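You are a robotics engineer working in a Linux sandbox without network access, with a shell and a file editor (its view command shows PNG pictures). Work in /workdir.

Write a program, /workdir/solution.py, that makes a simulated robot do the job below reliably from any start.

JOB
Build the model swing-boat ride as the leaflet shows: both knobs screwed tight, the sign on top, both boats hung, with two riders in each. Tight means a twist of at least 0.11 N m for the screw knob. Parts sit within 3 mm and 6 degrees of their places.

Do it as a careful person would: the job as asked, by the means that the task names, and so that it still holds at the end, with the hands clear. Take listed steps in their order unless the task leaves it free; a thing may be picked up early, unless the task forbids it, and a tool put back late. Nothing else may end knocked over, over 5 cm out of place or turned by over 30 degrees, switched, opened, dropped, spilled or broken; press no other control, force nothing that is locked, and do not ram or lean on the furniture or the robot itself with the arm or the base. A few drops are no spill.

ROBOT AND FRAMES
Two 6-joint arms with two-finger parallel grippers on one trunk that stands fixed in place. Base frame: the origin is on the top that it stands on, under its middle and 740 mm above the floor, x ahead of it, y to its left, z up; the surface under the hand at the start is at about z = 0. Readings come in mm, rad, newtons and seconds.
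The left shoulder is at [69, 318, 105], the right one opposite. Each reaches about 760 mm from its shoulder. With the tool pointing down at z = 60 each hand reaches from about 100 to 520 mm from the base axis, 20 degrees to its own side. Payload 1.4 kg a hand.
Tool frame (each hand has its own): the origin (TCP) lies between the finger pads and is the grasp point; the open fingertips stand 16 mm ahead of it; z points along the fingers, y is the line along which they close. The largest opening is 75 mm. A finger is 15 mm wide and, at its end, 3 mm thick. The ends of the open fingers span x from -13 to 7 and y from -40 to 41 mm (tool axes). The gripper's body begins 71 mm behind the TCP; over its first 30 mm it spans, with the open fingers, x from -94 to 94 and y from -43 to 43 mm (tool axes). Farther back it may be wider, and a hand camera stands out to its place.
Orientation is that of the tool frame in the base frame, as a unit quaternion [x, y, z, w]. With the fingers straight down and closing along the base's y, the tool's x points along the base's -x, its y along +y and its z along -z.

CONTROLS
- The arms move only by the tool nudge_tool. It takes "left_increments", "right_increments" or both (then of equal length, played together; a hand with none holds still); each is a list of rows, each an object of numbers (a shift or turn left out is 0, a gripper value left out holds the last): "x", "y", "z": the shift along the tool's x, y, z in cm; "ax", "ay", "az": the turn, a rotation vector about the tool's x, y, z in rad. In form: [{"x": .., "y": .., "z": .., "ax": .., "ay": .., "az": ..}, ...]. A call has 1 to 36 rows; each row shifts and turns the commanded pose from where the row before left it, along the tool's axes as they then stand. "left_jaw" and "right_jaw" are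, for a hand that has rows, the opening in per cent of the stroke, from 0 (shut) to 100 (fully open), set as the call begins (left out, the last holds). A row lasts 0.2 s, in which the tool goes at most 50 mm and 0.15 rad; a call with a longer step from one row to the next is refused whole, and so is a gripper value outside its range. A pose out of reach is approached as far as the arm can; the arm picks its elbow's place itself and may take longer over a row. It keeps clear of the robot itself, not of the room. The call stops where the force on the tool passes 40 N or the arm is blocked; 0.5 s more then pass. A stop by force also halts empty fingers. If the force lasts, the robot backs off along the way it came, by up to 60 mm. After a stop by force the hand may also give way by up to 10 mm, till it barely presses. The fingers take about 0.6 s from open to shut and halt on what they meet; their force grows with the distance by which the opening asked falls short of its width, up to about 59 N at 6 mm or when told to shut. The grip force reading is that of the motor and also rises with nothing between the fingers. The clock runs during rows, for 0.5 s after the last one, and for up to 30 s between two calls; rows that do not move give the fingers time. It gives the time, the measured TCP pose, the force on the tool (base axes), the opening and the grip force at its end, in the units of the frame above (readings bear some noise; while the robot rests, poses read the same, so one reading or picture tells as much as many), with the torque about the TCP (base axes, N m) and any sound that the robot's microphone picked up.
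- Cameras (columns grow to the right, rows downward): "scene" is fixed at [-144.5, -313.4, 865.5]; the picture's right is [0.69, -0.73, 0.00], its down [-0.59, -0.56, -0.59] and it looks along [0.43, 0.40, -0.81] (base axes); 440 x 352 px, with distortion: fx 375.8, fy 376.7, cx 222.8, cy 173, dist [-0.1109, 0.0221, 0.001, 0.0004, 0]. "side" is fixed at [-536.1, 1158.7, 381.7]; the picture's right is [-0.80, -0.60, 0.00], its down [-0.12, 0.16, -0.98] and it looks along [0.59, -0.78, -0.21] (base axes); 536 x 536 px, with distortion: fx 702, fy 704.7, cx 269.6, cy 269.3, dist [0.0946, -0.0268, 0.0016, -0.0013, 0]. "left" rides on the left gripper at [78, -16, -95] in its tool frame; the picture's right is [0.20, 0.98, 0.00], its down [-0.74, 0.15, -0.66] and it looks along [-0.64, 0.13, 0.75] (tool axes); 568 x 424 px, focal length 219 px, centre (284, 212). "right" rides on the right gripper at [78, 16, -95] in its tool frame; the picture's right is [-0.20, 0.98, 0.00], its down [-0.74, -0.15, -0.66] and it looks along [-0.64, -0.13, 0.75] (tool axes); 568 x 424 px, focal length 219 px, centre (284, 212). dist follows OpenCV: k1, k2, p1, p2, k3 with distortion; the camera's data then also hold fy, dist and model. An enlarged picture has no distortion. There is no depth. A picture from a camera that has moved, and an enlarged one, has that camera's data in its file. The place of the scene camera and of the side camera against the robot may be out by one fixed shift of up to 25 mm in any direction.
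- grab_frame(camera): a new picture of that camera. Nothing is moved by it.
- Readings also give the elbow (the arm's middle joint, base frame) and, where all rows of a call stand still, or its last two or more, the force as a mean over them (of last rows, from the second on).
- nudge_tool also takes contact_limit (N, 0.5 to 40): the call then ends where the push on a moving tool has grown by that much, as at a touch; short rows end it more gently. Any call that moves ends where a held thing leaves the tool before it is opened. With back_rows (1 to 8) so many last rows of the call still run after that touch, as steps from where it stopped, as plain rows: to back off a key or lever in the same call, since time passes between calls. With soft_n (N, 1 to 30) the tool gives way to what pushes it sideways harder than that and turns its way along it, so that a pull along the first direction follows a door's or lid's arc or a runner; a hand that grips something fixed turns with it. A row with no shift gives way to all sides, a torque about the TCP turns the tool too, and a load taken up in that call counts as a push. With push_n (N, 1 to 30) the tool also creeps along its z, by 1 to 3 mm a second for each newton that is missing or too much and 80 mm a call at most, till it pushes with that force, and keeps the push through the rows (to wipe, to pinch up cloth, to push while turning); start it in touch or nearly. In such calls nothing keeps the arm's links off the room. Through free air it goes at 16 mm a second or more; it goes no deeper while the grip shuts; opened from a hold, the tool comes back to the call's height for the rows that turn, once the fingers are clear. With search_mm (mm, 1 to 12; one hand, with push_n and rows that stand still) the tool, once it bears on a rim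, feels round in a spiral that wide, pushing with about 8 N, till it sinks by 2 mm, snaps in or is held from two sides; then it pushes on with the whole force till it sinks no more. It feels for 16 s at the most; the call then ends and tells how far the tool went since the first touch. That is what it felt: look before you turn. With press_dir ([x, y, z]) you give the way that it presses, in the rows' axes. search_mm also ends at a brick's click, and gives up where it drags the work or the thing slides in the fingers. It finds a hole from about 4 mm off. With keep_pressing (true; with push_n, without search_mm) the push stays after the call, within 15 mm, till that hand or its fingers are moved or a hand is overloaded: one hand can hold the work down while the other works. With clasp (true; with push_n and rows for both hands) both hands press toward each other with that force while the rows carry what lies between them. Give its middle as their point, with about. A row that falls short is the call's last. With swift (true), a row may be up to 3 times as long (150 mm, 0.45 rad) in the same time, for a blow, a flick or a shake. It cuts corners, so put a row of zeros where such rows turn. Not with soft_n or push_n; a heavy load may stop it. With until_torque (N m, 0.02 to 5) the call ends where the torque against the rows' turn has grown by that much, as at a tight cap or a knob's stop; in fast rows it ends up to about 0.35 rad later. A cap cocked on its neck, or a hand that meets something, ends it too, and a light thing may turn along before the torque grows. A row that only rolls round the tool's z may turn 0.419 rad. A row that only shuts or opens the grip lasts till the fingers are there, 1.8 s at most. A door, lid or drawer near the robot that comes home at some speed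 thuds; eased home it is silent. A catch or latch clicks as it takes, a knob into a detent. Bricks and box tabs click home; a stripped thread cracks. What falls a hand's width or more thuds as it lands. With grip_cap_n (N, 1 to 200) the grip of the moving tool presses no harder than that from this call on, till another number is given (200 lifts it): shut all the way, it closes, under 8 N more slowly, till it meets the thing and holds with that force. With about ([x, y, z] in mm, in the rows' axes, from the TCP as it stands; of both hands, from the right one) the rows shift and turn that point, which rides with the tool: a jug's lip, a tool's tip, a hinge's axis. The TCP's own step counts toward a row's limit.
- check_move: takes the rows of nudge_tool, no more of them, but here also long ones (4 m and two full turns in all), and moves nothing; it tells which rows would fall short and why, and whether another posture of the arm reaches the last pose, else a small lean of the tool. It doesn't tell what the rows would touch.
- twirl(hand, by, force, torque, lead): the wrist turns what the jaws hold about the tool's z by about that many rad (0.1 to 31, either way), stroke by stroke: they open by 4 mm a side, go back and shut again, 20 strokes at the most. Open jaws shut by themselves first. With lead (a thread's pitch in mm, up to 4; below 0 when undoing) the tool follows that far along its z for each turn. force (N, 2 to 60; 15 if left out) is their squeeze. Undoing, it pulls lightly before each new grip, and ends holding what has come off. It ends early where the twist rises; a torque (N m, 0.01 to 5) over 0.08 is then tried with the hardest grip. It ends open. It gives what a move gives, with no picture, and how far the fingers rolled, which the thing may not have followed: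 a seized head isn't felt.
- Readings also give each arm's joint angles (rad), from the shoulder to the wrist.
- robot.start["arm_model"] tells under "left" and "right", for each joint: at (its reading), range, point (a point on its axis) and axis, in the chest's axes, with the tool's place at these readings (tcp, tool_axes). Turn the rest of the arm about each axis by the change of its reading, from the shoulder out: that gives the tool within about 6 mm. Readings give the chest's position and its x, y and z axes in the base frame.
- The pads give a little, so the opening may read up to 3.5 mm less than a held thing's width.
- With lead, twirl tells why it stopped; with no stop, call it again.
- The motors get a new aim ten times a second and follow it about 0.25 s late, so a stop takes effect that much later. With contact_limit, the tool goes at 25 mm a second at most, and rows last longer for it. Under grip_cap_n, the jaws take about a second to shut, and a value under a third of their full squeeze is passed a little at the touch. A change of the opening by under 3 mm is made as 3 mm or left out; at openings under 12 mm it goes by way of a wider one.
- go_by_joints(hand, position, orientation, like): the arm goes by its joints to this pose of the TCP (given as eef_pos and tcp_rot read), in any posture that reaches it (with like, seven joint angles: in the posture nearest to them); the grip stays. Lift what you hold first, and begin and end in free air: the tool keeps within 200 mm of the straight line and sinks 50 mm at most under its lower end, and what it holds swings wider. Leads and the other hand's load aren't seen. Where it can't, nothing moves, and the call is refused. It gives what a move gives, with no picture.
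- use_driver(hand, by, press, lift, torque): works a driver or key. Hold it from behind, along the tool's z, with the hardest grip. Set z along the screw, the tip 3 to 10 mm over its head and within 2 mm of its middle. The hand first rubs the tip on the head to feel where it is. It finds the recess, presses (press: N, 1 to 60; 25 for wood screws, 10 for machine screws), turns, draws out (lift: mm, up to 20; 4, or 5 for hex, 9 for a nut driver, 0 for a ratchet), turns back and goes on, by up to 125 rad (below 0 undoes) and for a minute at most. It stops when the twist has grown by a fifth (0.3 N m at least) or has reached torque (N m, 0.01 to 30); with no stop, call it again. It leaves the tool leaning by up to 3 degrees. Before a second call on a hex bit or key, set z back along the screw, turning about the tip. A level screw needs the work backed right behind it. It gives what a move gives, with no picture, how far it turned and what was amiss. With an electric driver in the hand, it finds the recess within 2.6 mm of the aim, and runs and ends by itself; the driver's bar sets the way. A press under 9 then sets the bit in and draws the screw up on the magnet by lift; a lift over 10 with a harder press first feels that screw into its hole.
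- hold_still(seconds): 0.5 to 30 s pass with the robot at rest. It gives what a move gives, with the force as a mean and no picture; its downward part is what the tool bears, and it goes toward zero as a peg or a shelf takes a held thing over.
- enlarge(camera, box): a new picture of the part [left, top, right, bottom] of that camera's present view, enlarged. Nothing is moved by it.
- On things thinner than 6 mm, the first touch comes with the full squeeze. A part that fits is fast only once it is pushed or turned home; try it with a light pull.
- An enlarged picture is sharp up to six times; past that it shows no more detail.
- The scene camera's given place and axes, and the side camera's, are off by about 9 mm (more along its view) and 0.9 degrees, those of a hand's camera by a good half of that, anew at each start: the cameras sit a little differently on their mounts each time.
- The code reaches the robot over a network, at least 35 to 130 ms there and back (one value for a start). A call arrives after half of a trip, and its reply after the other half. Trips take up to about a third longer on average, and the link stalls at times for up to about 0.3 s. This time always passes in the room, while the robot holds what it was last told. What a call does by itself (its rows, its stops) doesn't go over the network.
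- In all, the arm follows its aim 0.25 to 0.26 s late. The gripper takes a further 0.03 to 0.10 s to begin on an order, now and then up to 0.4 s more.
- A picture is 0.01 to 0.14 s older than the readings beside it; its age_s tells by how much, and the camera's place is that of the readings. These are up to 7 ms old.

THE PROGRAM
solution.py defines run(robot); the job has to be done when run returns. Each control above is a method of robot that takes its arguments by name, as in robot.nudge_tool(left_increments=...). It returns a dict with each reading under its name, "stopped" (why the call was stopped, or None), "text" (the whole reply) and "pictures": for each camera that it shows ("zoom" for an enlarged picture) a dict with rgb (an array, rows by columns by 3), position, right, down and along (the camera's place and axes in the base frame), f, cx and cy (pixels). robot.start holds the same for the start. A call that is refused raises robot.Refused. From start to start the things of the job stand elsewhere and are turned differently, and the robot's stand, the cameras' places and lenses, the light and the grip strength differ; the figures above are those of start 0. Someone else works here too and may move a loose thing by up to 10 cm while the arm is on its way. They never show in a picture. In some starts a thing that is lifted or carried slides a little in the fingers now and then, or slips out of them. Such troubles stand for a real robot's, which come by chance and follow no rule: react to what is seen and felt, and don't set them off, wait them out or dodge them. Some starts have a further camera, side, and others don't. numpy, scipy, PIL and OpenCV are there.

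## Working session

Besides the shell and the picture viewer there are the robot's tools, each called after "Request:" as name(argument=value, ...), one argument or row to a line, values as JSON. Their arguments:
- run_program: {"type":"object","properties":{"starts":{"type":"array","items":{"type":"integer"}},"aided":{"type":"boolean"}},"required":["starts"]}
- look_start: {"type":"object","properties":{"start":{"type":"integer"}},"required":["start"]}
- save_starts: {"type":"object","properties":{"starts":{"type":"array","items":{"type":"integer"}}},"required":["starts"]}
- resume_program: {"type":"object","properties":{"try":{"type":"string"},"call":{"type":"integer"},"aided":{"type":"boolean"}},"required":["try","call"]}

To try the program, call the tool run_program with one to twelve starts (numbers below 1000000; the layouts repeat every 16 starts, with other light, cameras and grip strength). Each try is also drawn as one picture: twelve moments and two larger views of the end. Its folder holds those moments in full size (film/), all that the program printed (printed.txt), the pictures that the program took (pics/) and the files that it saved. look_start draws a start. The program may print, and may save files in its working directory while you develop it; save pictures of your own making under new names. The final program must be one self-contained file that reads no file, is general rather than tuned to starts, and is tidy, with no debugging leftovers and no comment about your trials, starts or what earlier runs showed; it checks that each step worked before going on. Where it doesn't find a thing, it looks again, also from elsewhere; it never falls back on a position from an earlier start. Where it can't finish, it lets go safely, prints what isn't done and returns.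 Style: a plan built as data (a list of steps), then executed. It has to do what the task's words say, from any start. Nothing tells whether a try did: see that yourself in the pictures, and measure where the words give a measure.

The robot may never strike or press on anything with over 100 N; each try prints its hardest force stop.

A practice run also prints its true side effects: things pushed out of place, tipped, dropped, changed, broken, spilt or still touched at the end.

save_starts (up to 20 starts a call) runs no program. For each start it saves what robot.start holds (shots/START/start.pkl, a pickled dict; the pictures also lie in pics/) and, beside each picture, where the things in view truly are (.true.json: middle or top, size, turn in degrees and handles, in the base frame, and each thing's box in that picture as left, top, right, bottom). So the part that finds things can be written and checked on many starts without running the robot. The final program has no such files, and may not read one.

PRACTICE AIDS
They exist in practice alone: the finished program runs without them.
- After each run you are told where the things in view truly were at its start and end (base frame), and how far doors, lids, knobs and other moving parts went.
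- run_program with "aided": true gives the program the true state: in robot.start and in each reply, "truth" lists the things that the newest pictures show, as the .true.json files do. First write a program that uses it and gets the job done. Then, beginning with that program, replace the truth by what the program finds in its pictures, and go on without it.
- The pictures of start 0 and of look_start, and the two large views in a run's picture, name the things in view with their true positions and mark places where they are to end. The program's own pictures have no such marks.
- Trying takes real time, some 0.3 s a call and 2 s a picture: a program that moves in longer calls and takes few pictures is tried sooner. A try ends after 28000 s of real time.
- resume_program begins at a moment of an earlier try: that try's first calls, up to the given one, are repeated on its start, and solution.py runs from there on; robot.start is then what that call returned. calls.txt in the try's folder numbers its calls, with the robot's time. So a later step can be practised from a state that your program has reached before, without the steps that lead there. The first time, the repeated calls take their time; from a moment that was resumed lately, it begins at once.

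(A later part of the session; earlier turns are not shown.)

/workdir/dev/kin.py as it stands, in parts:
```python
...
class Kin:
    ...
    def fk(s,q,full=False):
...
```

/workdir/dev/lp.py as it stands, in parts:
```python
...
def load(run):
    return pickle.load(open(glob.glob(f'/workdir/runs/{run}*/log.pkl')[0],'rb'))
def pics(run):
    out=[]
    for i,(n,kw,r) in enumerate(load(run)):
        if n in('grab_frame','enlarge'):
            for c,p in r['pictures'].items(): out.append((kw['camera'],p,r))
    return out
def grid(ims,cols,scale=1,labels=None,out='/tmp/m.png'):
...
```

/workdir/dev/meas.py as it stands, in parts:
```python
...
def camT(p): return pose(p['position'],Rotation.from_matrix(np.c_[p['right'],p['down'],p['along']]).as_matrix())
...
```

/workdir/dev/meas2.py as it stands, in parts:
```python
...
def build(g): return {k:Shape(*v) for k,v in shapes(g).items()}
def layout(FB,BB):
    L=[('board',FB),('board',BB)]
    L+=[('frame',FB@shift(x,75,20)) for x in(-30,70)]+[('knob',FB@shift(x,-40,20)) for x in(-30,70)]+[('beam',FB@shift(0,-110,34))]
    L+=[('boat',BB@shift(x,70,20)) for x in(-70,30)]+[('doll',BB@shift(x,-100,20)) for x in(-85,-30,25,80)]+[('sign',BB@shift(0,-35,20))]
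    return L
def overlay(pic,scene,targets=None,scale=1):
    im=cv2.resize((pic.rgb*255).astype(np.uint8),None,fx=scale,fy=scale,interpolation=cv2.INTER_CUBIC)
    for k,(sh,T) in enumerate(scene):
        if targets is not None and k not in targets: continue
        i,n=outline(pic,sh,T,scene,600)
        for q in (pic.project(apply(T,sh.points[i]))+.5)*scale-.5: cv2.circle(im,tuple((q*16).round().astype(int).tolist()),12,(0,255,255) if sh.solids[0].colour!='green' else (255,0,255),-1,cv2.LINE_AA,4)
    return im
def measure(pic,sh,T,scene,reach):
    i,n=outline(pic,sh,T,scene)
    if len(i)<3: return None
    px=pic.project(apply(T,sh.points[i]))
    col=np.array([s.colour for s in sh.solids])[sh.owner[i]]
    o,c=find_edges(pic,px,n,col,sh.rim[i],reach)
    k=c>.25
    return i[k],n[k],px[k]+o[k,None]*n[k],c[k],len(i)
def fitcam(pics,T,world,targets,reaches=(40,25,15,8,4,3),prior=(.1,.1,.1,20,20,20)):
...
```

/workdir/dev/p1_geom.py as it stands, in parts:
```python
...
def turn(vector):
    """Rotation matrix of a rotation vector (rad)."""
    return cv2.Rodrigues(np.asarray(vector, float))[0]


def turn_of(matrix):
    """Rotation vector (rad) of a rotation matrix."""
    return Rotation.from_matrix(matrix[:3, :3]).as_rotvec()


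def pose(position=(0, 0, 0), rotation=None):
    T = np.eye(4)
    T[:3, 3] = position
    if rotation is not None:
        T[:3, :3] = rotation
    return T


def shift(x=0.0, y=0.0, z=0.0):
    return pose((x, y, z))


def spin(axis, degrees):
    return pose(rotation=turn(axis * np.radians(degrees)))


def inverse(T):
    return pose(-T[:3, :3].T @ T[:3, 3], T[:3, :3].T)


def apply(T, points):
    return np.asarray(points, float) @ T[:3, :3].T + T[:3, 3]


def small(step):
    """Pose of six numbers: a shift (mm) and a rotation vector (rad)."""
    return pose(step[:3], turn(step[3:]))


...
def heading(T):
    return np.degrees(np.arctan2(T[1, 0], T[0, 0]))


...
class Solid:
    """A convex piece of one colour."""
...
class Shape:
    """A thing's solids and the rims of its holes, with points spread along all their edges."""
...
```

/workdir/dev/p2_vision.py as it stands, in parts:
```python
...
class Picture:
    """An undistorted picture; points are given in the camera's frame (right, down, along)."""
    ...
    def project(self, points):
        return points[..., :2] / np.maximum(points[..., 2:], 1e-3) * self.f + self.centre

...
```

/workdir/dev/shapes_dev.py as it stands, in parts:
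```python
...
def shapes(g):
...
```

View /tmp/m.png

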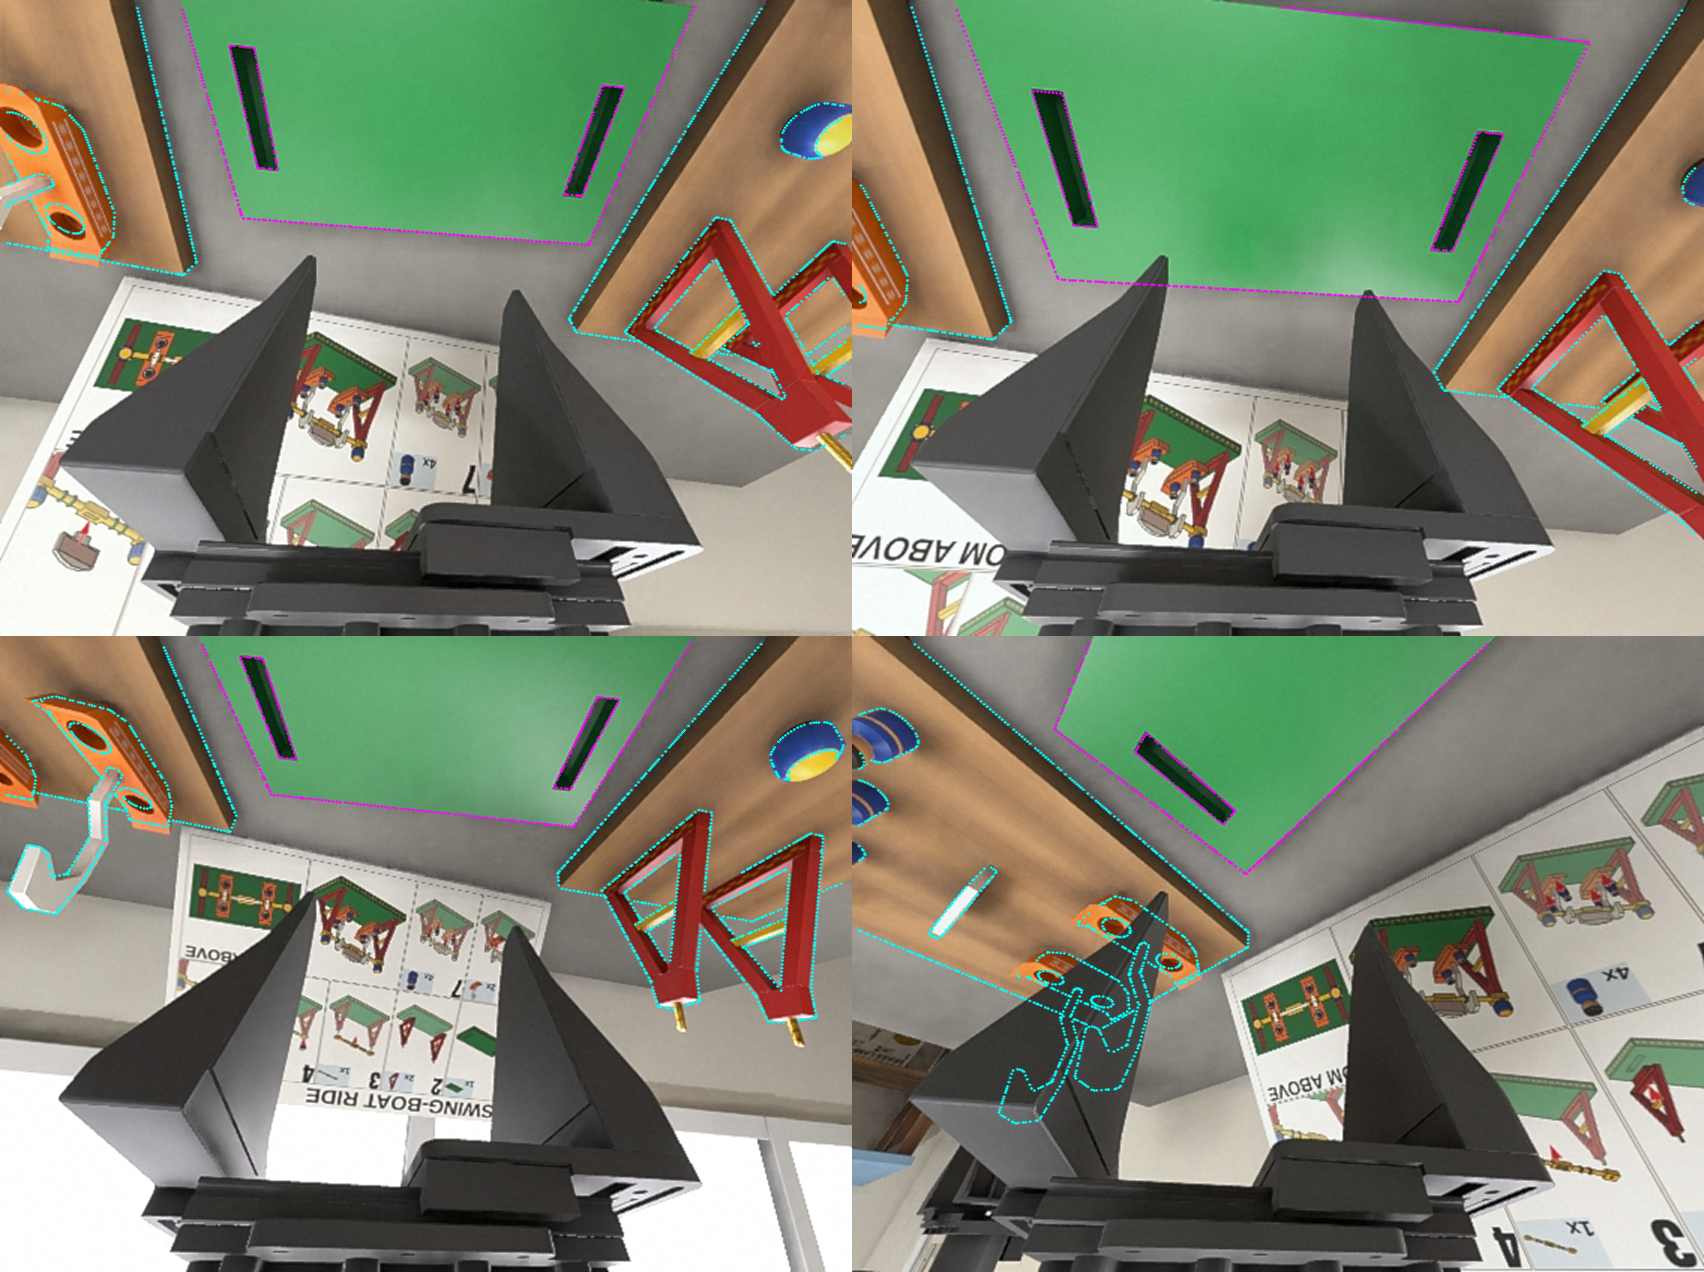

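```bash
cd /workdir/dev; cat > bundle.py <<'EOF'
exec(open('/workdir/dev/meas2.py').read())
def bary(sh,rims):
    # each sample -> (a,b,t) into the concatenated raw points
    raws=[s.raw for s in sh.solids]+[np.c_[o,np.full(len(o),h)] for _,o,h in rims]
    off=np.cumsum([0]+[len(r) for r in raws]); A=np.zeros(len(sh.points),int);B=A.copy();Tt=np.zeros(len(A))
    best=np.full(len(A),1e9)
    for k,r in enumerate(raws):
        sel=np.flatnonzero((sh.owner==k)&~sh.rim) if k<len(sh.solids) else np.flatnonzero(sh.rim)
        if k<len(sh.solids): prs=[(int(np.argmin(np.linalg.norm(r-a,axis=1))),int(np.argmin(np.linalg.norm(r-b,axis=1)))) for a,b,_,_ in sh.solids[k].edges]
        else: prs=[(i,(i+1)%len(r)) for i in range(len(r))]
        for a,b in prs:
            d=r[b]-r[a];t=np.clip((sh.points[sel]-r[a])@d/(d@d),0,1);e=np.linalg.norm(r[a]+t[:,None]*d-sh.points[sel],axis=1)
            m=e<best[sel];q=sel[m];best[q]=e[m];A[q]=a+off[k];B[q]=b+off[k];Tt[q]=t[m]
    return A,B,Tt
def rawpts(g):
    Solid.__init__=lambda s,p,c:setattr(s,'raw',np.asarray(p,float))
    out={k:np.vstack([s.raw for s in so]+[np.c_[o,np.full(len(o),h)] for _,o,h in ri]) for k,(so,ri) in shapes(g).items()}
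    Solid.__init__=init2
    return out
def bundle(g,cams,objs,reaches,fixed=(),gsig=5.,g0=None,verbose=True):
    """cams: list of dict(T,pics,objs=[idx],skip), objs: list of dict(name,T,T0,sig(6))"""
    keys=[k for k in g if k not in fixed]; g0=g0 or dict(g)
    nG,nO,nC=len(keys),6*len(objs),6*len(cams);N=nG+nO+nC
    for Rmm in reaches:
        sp=shapes(g);S={k:Shape(*v,spacing=.8) for k,v in sp.items()};Bc={k:bary(S[k],sp[k][1]) for k in S}
        r0=rawpts(g);dR={k:np.zeros(r0[k].shape+(nG,)) for k in r0}
        for j,key in enumerate(keys):
            r1=rawpts({**g,key:g[key]+.01})
            for k in r0: dR[k][...,j]=(r1[k]-r0[k])/.01
        M=[]
        for ci,c in enumerate(cams):
            C=inverse(c['T']);scene=[(S[objs[o]['name']],C@objs[o]['T']) for o in c['objs']]+[(s,C@T) for s,T in c.get('occ',[])]
            for p in c['pics']:
                for k,o in enumerate(c['objs']):
                    sh,T=scene[k];z=np.linalg.norm(apply(T,sh.middle))
                    m=measure(p,sh,T,scene,int(np.clip(Rmm*p.f/z,2,40)))
                    if m is not None and len(m[0])>5 and len(m[0])>.3*m[4]: M.append((ci,p,o,m))
        dg=np.zeros(nG)
        for it in range(4):
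            H=np.zeros((N,N));b=np.zeros(N);allr=[]
            for ci,p,o,(i,n,q,w,_) in M:
                ob=objs[o];A,B,t=Bc[ob['name']];D=dR[ob['name']];D=D[A[i]]*(1-t[i])[:,None,None]+D[B[i]]*t[i][:,None,None]
                L=S[ob['name']].points[i]+D@dg;T=inverse(cams[ci]['T'])@ob['T'];P=apply(T,L)
                r=np.sum((p.project(P)-q)*n,1);gr=np.c_[n,-np.sum(n*P[:,:2],1)/P[:,2]]*p.f/P[:,2:]
                gl=gr@T[:3,:3]
                J=np.c_[np.einsum('ni,nij->nj',gl,D),gl,np.cross(L,gl),-gr,-np.cross(P,gr)]
                sig=np.hypot(.4,.15*p.f/P[:,2]);sc=np.maximum(sig*1.2,Rmm*p.f/P[:,2]/4)
                ww=w/sig**2/(1+(r/sc)**2)**2*(.3 if ob['name']=='board' else 1)/4
                ix=np.r_[:nG,nG+6*o:nG+6*o+6,nG+nO+6*ci:nG+nO+6*ci+6]
                H[np.ix_(ix,ix)]+=J.T@(J*ww[:,None]);b[ix]+=J.T@(r*ww);allr.append(r*P[:,2]/p.f)
            H[:nG,:nG]+=np.eye(nG)/gsig**2;b[:nG]+=(np.array([g[k]-g0[k] for k in keys])+dg)/gsig**2
            for o,ob in enumerate(objs):
                s=slice(nG+6*o,nG+6*o+6);E=inverse(ob['T0'])@ob['T'];e=np.r_[E[:3,3],turn_of(E)];H[s,s]+=np.diag(1/np.array(ob['sig'])**2);b[s]+=e/np.array(ob['sig'])**2
            for ci in range(len(cams)):
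                s=slice(nG+nO+6*ci,nG+nO+6*ci+6);H[s,s]+=np.diag([1e-2]*3+[400]*3)
            d=-np.linalg.solve(H,b);dg+=d[:nG]
            for o,ob in enumerate(objs): ob['T']=ob['T']@small(d[nG+6*o:nG+6*o+6])
            for ci,c in enumerate(cams): c['T']=c['T']@small(d[nG+nO+6*ci:nG+nO+6*ci+6])
        for j,k in enumerate(keys): g[k]+=dg[j]
        if verbose: print(Rmm,'median mm',np.median(abs(np.concatenate(allr))).round(3),sum(map(len,allr)))
    sd=np.sqrt(np.diag(np.linalg.inv(H)))
    return dict(zip(keys,sd))
def groups(run):
    out=[]
    for k,(c,p,r) in enumerate(lp.pics(run)):
        T=camT(p)
        if out and out[-1]['cam']==c and np.abs(out[-1]['Tn']-T).max()<.3 and p['f']>220: out[-1]['pics'].append(Picture(p));out[-1]['ids'].append(k)
        else: out.append(dict(cam=c,Tn=T,T=T.copy(),pics=[Picture(p)],ids=[k],r=r))
    return out
EOF
cat > b1.py <<'EOF'
exec(open('/workdir/dev/bundle.py').read())
g=dict(G);g.update(o_y2=49,o_z2=28,o_z3=22,o_y3=41,o_y1=42,o_sy=27,o_sr=9.5);S=build(g)
FB=shift(256,556)@spin(Z,-87);BB=shift(280,-15)@spin(Z,-90)
L=layout(FB,BB)+[('base',shift(274,270)@spin(Z,-81))]
objs=[dict(name=n,T=T,T0=T,sig=[1,1,.01,1e-4,1e-4,.01]) for n,T in L]
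W=[(S[n],T) for n,T in L]
cams=groups('004')[:16]
for c in cams: c['objs']=list(range(15))
c5=[c for c in groups('005') if c['ids'][0]<26]
for c in c5: c['objs']=list(range(14))
for c in cams+c5:
    T=c['T']
    if c['cam']=='left': T=pose(T[:3,3]+[8,3,-3],turn(np.radians([0,3,1.8]))@T[:3,:3]) if c in cams else T
    T,m,n=fitcam(c['pics'][:1],T,W[:len(c['objs'])],c['objs'],(30,25,20,15,10,8,6,4,3))
    c['T']=T;d=gap(c['Tn'],T);print(c['cam'],c['ids'],d[:3],np.degrees(d[3:]),round(m,2),n)
cams=[c for c in cams if c['ids'][0]!=4]+c5
sd=bundle(g,cams,objs,(4,3,3,2,2,1.5,1,1))
print(' '.join(f'{k}={g[k]:.2f}({sd[k]:.2f})' for k in g))
for o in objs: E=inverse(o['T0'])@o['T'];print(o['name'],E[:3,3],round(heading(E),2))
pickle.dump((g,cams,objs),open('/tmp/b1.pkl','wb'))
S=build(g);ims={}
for c in c5:
    for k,p in zip(c['ids'],c['pics']):
        if k in(1,3,6,8,11,14,15,17,19,20,24,25): ims[k]=overlay(p,[(S[objs[o]['name']],inverse(c['T'])@objs[o]['T']) for o in c['objs']])
lp.grid(list(ims.values()),3,1,list(ims))
EOF
python3 b1.py
```

```text
left [0] [ 9.59  3.25 -2.25] [0.11 2.89 1.87] 0.4 980Traceback (most recent call last):
  File "/workdir/dev/b1.py", line 13, in <module>
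    if c['cam']=='left': T=pose(T[:3,3]+[8,3,-3],turn(np.radians([0,3,1.8]))@T[:3,:3]) if c in cams else T
                                                                                          ^^^^^^^^^
ValueError: The truth value of an array with more than one element is ambiguous. Use a.any() or a.all()
```

View /tmp/m.png

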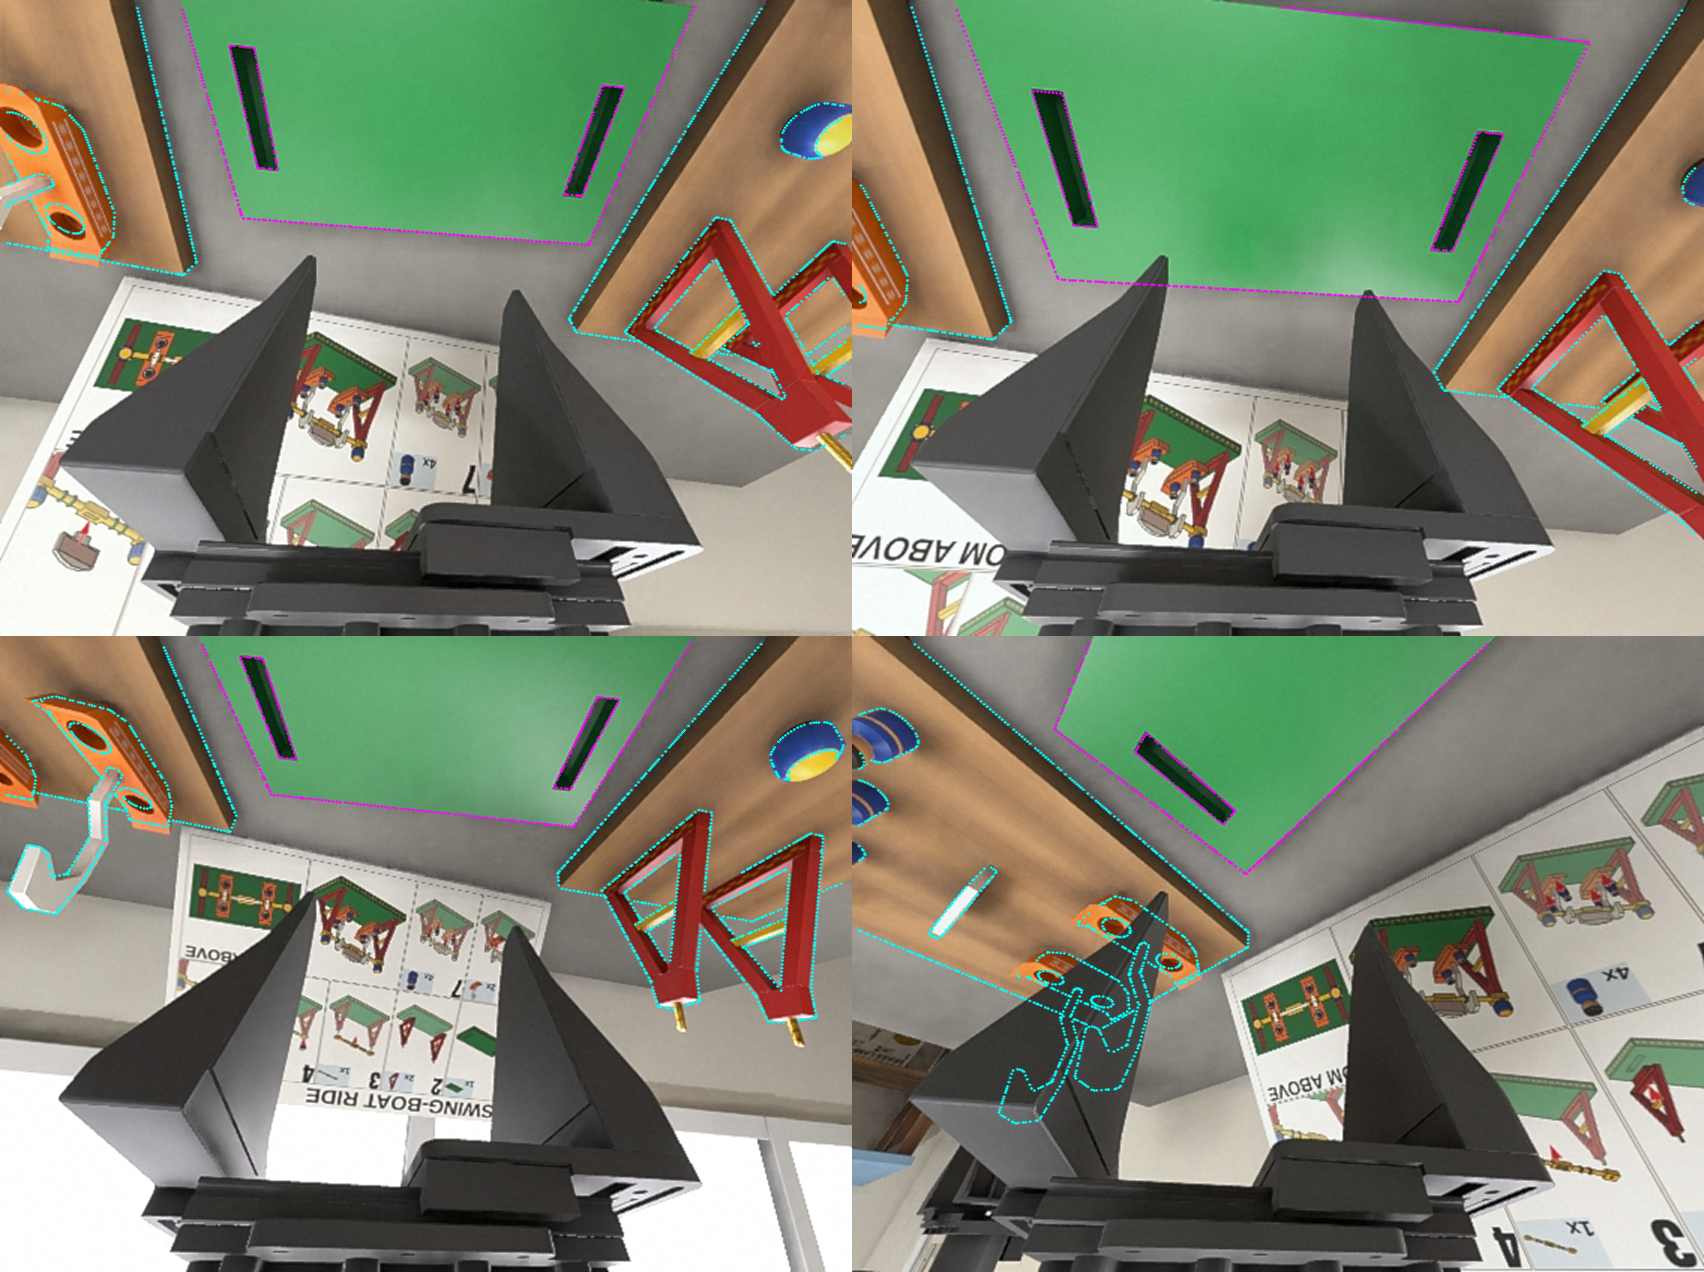

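```bash
cd /workdir/dev; rm /tmp/m.png; python3 - <<'EOF'
s=open('b1.py').read()
s=s.replace("    if c['cam']=='left': T=pose(T[:3,3]+[8,3,-3],turn(np.radians([0,3,1.8]))@T[:3,:3]) if c in cams else T\n","    T=T@E0.get(c['cam'],np.eye(4))\n")
s=s.replace("for c in cams+c5:","E0={}\nfor c in cams+c5:").replace("    c['T']=T;d=","    E0.setdefault(c['cam'],inverse(c['Tn'])@T);c['T']=T;d=")
open('b1.py','w').write(s)
EOF
python3 b1.py
```

```text
left [0] [ 9.45  3.28 -2.29] [0.1  2.86 1.86] 0.4 977
left [1] [ 8.29  3.3  -2.32] [0.22 2.79 1.88] 0.46 789
left [2] [ 8.98  3.62 -3.91] [-0.23  3.19  1.76] 0.42 1101
left [3] [ 8.25  3.74 -5.07] [-0.16  3.12  1.42] 0.41 1117
left [4] [ 8.13 -1.57 -4.34] [-0.19  3.38  1.23] 0.39 373
left [5] [ 8.35  3.86 -4.56] [-0.15  3.25  1.46] 0.27 658
left [6] [ 5.88  2.77 -3.79] [0.94 2.47 1.8 ] 0.44 672
left [7] [ 7.71 -0.18 -5.08] [0.24 2.65 1.61] 0.36 724
left [8] [ 4.27  1.01 -7.15] [0.19 2.72 1.98] 0.25 659
left [9] [ 7.95  2.54 -2.55] [0.28 2.76 1.53] 0.47 1020
left [10] [ 4.39  6.16 -4.01] [-0.64  3.15  1.42] 0.2 659
left [11] [ 2.5   4.65 -6.73] [-0.85  3.26  1.49] 0.26 683
left [12] [ 8.97  3.07 -2.56] [0.25 2.89 1.91] 0.46 1078
left [13] [ 5.39  9.79 -4.43] [0.03 2.95 1.47] 0.17 773
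left [14] [ 6.54 -2.26 -5.48] [-1.17  3.11  1.39] 0.32 821
left [15] [ 9.93  3.03 -2.2 ] [-0.03  2.94  1.9 ] 0.42 993
right [0, 1, 2, 3] [-6.42  1.99 -4.17] [ 0.65 -1.86 -0.68] 0.35 623
right [4, 5, 6] [-5.63  2.04 -4.88] [ 0.64 -1.82 -0.63] 0.39 772
right [7] [-5.64  2.81 -6.07] [ 0.77 -1.97 -0.43] 0.28 555
right [8, 9] [-6.2  -3.71 -4.74] [ 0.69 -2.38 -0.57] 0.45 349
right [10, 11, 12] [-4.13  4.24 -7.56] [ 0.51 -1.34 -0.29] 0.22 654
left [13, 14, 15, 16, 17] [-1.22  7.8  -3.57] [-0.53  2.04  1.35] 0.48 540
left [18, 19] [ 9.46  0.9  -2.32] [-4.18  0.34  1.6 ] 0.32 738
left [20, 21] [-32.26   9.65  -6.08] [ -1.79 -11.95   0.73] 0.18 52
left [22, 23, 24, 25] [12.24 -1.02 -6.51] [-3.5   0.7   2.03] 0.37 724
4 median mm 0.151 26902
3 median mm 0.118 26858
3 median mm 0.119 26985
2 median mm 0.111 26755
2 median mm 0.111 26817
1.5 median mm 0.107 26732
1 median mm 0.105 26635
1 median mm 0.104 26621
sl_x=100.16(0.04) sl_hx=6.34(0.03) sl_hy=30.51(0.07) a_t=5.72(0.04) a_w0=56.25(0.10) a_w1=51.96(0.05) a_h1=11.73(0.08) a_in1=40.54(0.05) a_h2=112.08(0.16) a_w2=14.27(0.06) a_in2=2.85(0.07) a_h3=135.03(0.09) a_w3=11.79(0.06) a_top=156.00(5.00) a_r=3.00(5.00) a_c0=56.40(0.08) a_c1=64.11(0.09) a_ct=3.65(0.13) a_z0=-0.20(0.09) b_r=5.06(0.02) b_cx=19.94(0.09) b_cy=9.02(0.03) b_cz0=-5.97(0.30) b_cz1=5.65(0.16) b_ex0=88.31(0.14) b_ex1=112.05(0.16) b_ey=11.00(0.05) b_ez0=-6.10(0.12) b_ez1=6.01(0.17) b_c1=41.27(0.06) b_c2=59.31(0.08) b_ct=0.87(0.05) b_cr=7.78(0.06) b_sx=12.59(0.09) b_sy=3.58(0.04) b_hr=3.66(0.10) b_hx=100.08(0.17) o_t=14.79(0.05) o_y0=28.19(0.17) o_y1=43.92(0.11) o_z1=8.94(0.13) o_y2=51.85(0.08) o_z2=28.46(0.08) o_y3=43.00(0.31) o_z3=21.59(0.07) o_sy=29.12(0.06) o_sr=9.49(0.05) h_t=3.75(0.10) h_w=3.04(0.08) h_z1=51.20(0.25) h_z1b=48.74(0.31) h_yi=12.04(0.06) h_yo=18.17(0.06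) h_z2=70.94(0.33) h_z2b=68.99(0.41) h_z3=103.54(0.12) h_zv=117.24(0.31) h_yv=9.55(0.28) h_yt=17.87(0.32) h_y4=12.14(0.08) h_z4=131.35(0.12) h_z5=135.40(0.12) k_r=13.11(0.03) k_r0=12.89(0.05) k_z0=6.69(0.08) k_z1=11.40(1.78) k_z2=20.30(0.19) k_z3=24.77(0.07) k_r3=10.10(0.03) k_top=28.44(0.16) k_rb=9.00(5.00) d_r=8.79(0.04) d_z1=19.40(0.21) d_rn=3.60(3.94) d_zn=23.49(3.10) s_t=2.93(0.04) s_w=34.01(0.06) s_z0=0.21(0.09) s_z1=25.95(0.15) s_z2=32.91(0.22) s_z3=36.04(0.11) s_x2=17.91(0.69)
board [-1.1  -0.08  0.  ] -0.04
board [ 0.97  0.16 -0.  ] 0.02
frame [-1.11  0.47 -0.  ] -0.18
frame [-0.52  0.16  0.  ] -0.33
knob [-1.01 -0.05  0.  ] 0.01
knob [-0.79 -0.19 -0.  ] -0.01
beam [-1.02 -0.34  0.  ] -0.04
boat [0.61 0.41 0.  ] -0.09
boat [ 1.02  0.42 -0.  ] -0.02
doll [ 0.28 -0.16  0.  ] -0.02
doll [ 0.64 -0.16  0.  ] 0.02
doll [ 0.87 -0.16  0.  ] 0.01
doll [ 0.77 -0.18  0.  ] 0.05
sign [ 1.01  0.03 -0.  ] 0.01
base [-0.62  0.05 -0.  ] -0.19
```

View /tmp/m.png

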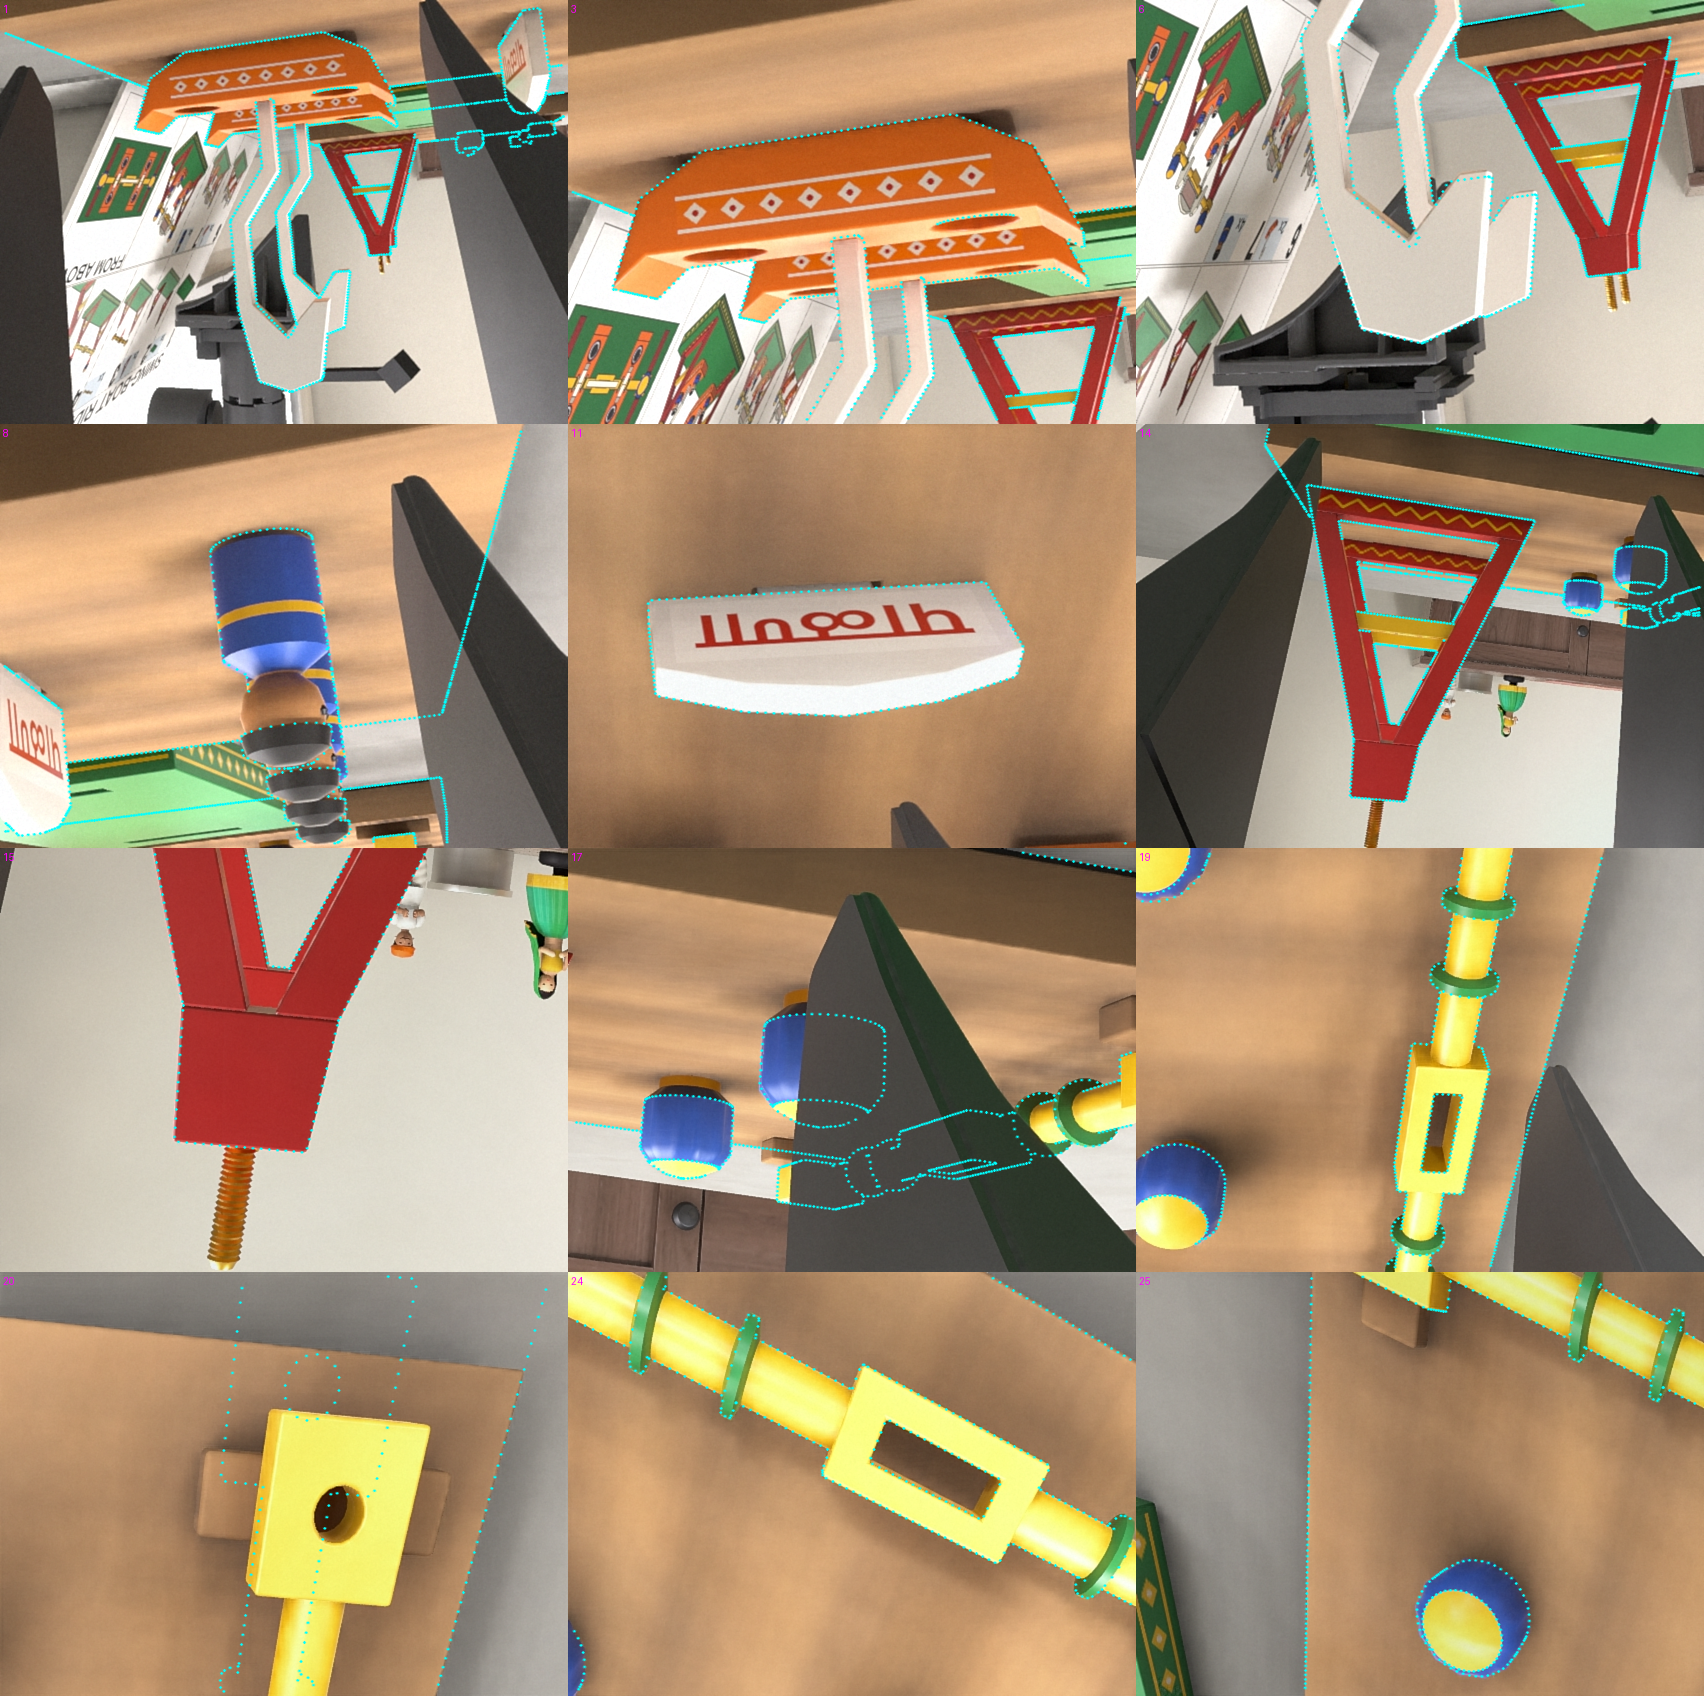

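```bash
cd /workdir/dev; cat > k1.py <<'EOF'
exec(open('/workdir/dev/bundle.py').read())
from kin import Kin
g,cams,objs=pickle.load(open('/tmp/b1.pkl','rb'));S=build(g)
log=lp.load('004');K=Kin(log[0][2]['arm_model']['left'])
W=[(S[o['name']],o['T']) for o in objs]
gs=groups('004');E=None;D=[]
print([k for k in gs[0]['r']])
last=None;rs=[]
for n,kw,r in log:
    if 'left_eef_pos' in r: last=r
    if n=='grab_frame': rs.append(last)
for c,r in zip(gs,rs):
    T=c['Tn']@(E if E is not None else np.eye(4))
    T,m,n=fitcam(c['pics'],T,W,range(15),(30,20,15,10,8,6,4,3,2) if E is None else (12,8,6,4,3,2))
    if E is None: E=inverse(c['Tn'])@T
    q=np.array(r['left_joint angles']);p,R=K.fk(q);Tr=pose(r['left_eef_pos'],Rotation.from_quat(r['left_tcp_rot']).as_matrix())
    D.append((c['Tn'],T,q,Tr,r['left_contact_force'],r['left_torque']))
    e=gap(c['Tn']@E,T)
    print(c['ids'],'fk-read',p-r['left_eef_pos'],'cam in tool',(inverse(Tr)@c['Tn'])[:3,3],'err',e[:3],np.degrees(e[3:]),round(m,2))
pickle.dump(D,open('/tmp/k1.pkl','wb'))
EOF
python3 k1.py
```

```text
['stopped', 'text', 'taken', 'truth', 'pictures']
[0] fk-read [ 0.02 -0.21 -0.11] cam in tool [ 77.32 -16.17 -94.87] err [-0.  0. -0.] [ 0. -0. -0.] 0.07
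[1] fk-read [-0.12  0.27 -0.31] cam in tool [ 77.45 -16.23 -95.08] err [-0.31  0.18  0.58] [-0.04  0.09  0.01] 0.08
[2] fk-read [ 0.08  0.09 -0.04] cam in tool [ 77.99 -16.08 -95.19] err [-0.9   0.46 -4.51] [ 0.17  0.32 -0.09] 0.08
[3] fk-read [-0.16 -0.25 -0.03] cam in tool [ 77.64 -16.13 -94.9 ] err [-1.19  0.7  -7.53] [ 0.58  0.29 -0.34] 0.09
[4] fk-read [0.18 0.06 0.32] cam in tool [ 77.55 -16.16 -94.54] err [-0.   -0.03 -9.59] [ 0.47  0.47 -0.54] 0.1
[5] fk-read [-0.07  0.18  0.05] cam in tool [ 77.96 -15.89 -95.1 ] err [-1.55  2.66 -6.64] [-0.23  0.36 -0.03] 0.07
[6] fk-read [0.38 0.07 0.58] cam in tool [ 77.58 -15.7  -95.14] err [-2.5   7.38 -2.97] [-1.07  0.86 -0.09] 0.09
[7] fk-read [-0.15 -0.02 -0.15] cam in tool [ 78.12 -16.02 -95.35] err [-1.33  5.87 -2.71] [-2.3   1.12 -0.01] 0.12
[8] fk-read [-0.04 -0.3  -0.03] cam in tool [ 77.8  -15.72 -94.89] err [-0.37 10.41 -5.26] [-2.8   2.67  0.29] 0.12
[9] fk-read [ 0.53  0.11 -0.22] cam in tool [ 77.41 -16.05 -95.15] err [-0.6  -0.44  0.18] [ 0.    0.09 -0.32] 0.08
[10] fk-read [ 0.28 -0.02  0.29] cam in tool [ 78.02 -16.   -95.19] err [ 4.84 -3.4  -2.29] [ 1.82  1.98 -0.45] 0.07
[11] fk-read [-0.12 -0.11  0.14] cam in tool [ 77.75 -16.12 -94.61] err [ 7.51 -2.79 -5.25] [ 1.9   3.42 -0.38] 0.13
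[12] fk-read [0.33 0.18 0.05] cam in tool [ 77.63 -16.47 -95.27] err [-0.07 -0.2   0.05] [0.11 0.06 0.09] 0.07
[13] fk-read [0.23 0.29 0.11] cam in tool [ 77.11 -16.29 -95.06] err [ 1.79  1.23 -6.56] [ 2.39  1.32 -0.21] 0.08
[14] fk-read [0.25 0.14 0.59] cam in tool [ 77.51 -15.2  -95.26] err [-2.87  0.38 -6.66] [-2.37  0.65 -0.24] 0.12
[15] fk-read [-0.16 -0.11  0.  ] cam in tool [ 77.82 -16.2  -94.8 ] err [ 0.18 -0.21  0.25] [-0.19 -0.05  0.05] 0.07
[16] fk-read [-0.03  0.12  0.25] cam in tool [ 77.56 -16.35 -95.25] err [ 0.05 -0.3  -0.11] [-0.17 -0.08  0.04] 0.07
[17] fk-read [0.14 0.13 0.14] cam in tool [ 77.48 -16.34 -94.96] err [ 0.08 -0.01  0.36] [-0.14 -0.05  0.06] 0.07
[18] fk-read [ 0.42 -0.22  0.2 ] cam in tool [ 77.2  -16.24 -95.17] err [ 0.03 -0.34  0.2 ] [-0.15 -0.05  0.05] 0.07
[19] fk-read [0.21 0.12 0.08] cam in tool [ 77.39 -16.34 -95.01] err [-0.01 -0.39  0.33] [-0.15  0.02  0.03] 0.07
[20] fk-read [0.02 0.24 0.15] cam in tool [ 77.39 -16.24 -95.01] err [ 0.09 -0.42  0.11] [-0.15  0.05  0.03] 0.07
[21] fk-read [-0.2  -0.16 -0.18] cam in tool [ 77.67 -16.35 -95.2 ] err [ 0.22 -0.26 -0.28] [-0.14  0.03  0.01] 0.07
[22] fk-read [0.27 0.31 0.13] cam in tool [ 77.49 -16.19 -95.05] err [ 0.31 -0.4  -0.12] [-0.13  0.04  0.06] 0.07
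[23] fk-read [ 0.6  -0.08  0.13] cam in tool [ 77.48 -16.19 -95.09] err [ 0.21 -1.04 -0.02] [-0.14  0.05 -0.1 ] 0.07
[24] fk-read [-0.03  0.17 -0.15] cam in tool [ 77.61 -16.44 -95.19] err [ 0.1  -1.28 -0.03] [-0.14  0.03 -0.16] 0.07
[25] fk-read [0.36 0.16 0.08] cam in tool [ 77.54 -16.19 -95.12] err [ 0.27 -1.32 -0.02] [-0.19  0.05 -0.15] 0.07
[26] fk-read [ 0.19 -0.29  0.08] cam in tool [ 77.31 -16.04 -95.12] err [ 0.02 -0.61 -0.04] [-0.19  0.04 -0.01] 0.07
[27] fk-read [0.26 0.08 0.29] cam in tool [ 77.77 -16.1  -95.17] err [ 0.36 -0.03 -0.04] [-0.17  0.04  0.09] 0.08
[28] fk-read [ 0.51 -0.01  0.39] cam in tool [ 77.44 -16.46 -95.17] err [0.25 0.14 0.07] [-0.15  0.04  0.07] 0.07
[29] fk-read [0.01 0.35 0.28] cam in tool [ 77.34 -15.95 -95.07] err [ 0.14 -0.03 -0.01] [-0.11  0.01  0.08] 0.07
[30] fk-read [ 0.28 -0.15  0.08] cam in tool [ 77.24 -15.95 -95.07] err [ 0.21 -0.03 -0.04] [-0.11 -0.01  0.07] 0.07
[31] fk-read [0.19 0.18 0.21] cam in tool [ 77.71 -16.16 -95.06] err [ 0.4  -0.05 -0.06] [-0.13 -0.03  0.08] 0.07
[32] fk-read [-0.33 -0.01  0.33] cam in tool [ 77.43 -16.06 -95.27] err [ 0.11  0.11 -0.11] [-0.12 -0.03  0.05] 0.07
[33] fk-read [0.05 0.29 0.39] cam in tool [ 77.44 -16.06 -95.42] err [-0.09 -0.01  0.09] [-0.11  0.02  0.03] 0.08
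[34] fk-read [-0.12 -0.09  0.09] cam in tool [ 77.54 -15.85 -94.87] err [ 0.09 -0.12  0.48] [-0.11  0.12  0.07] 0.08
[35] fk-read [-0.19 -0.1  -0.06] cam in tool [ 77.56 -15.96 -95.53] err [ 0.2  -0.06  0.14] [-0.1   0.16  0.06] 0.07
[36] fk-read [-0.08 -0.15  0.17] cam in tool [ 77.53 -16.06 -95.26] err [-0.13  0.    0.31] [-0.11  0.17  0.06] 0.08
```

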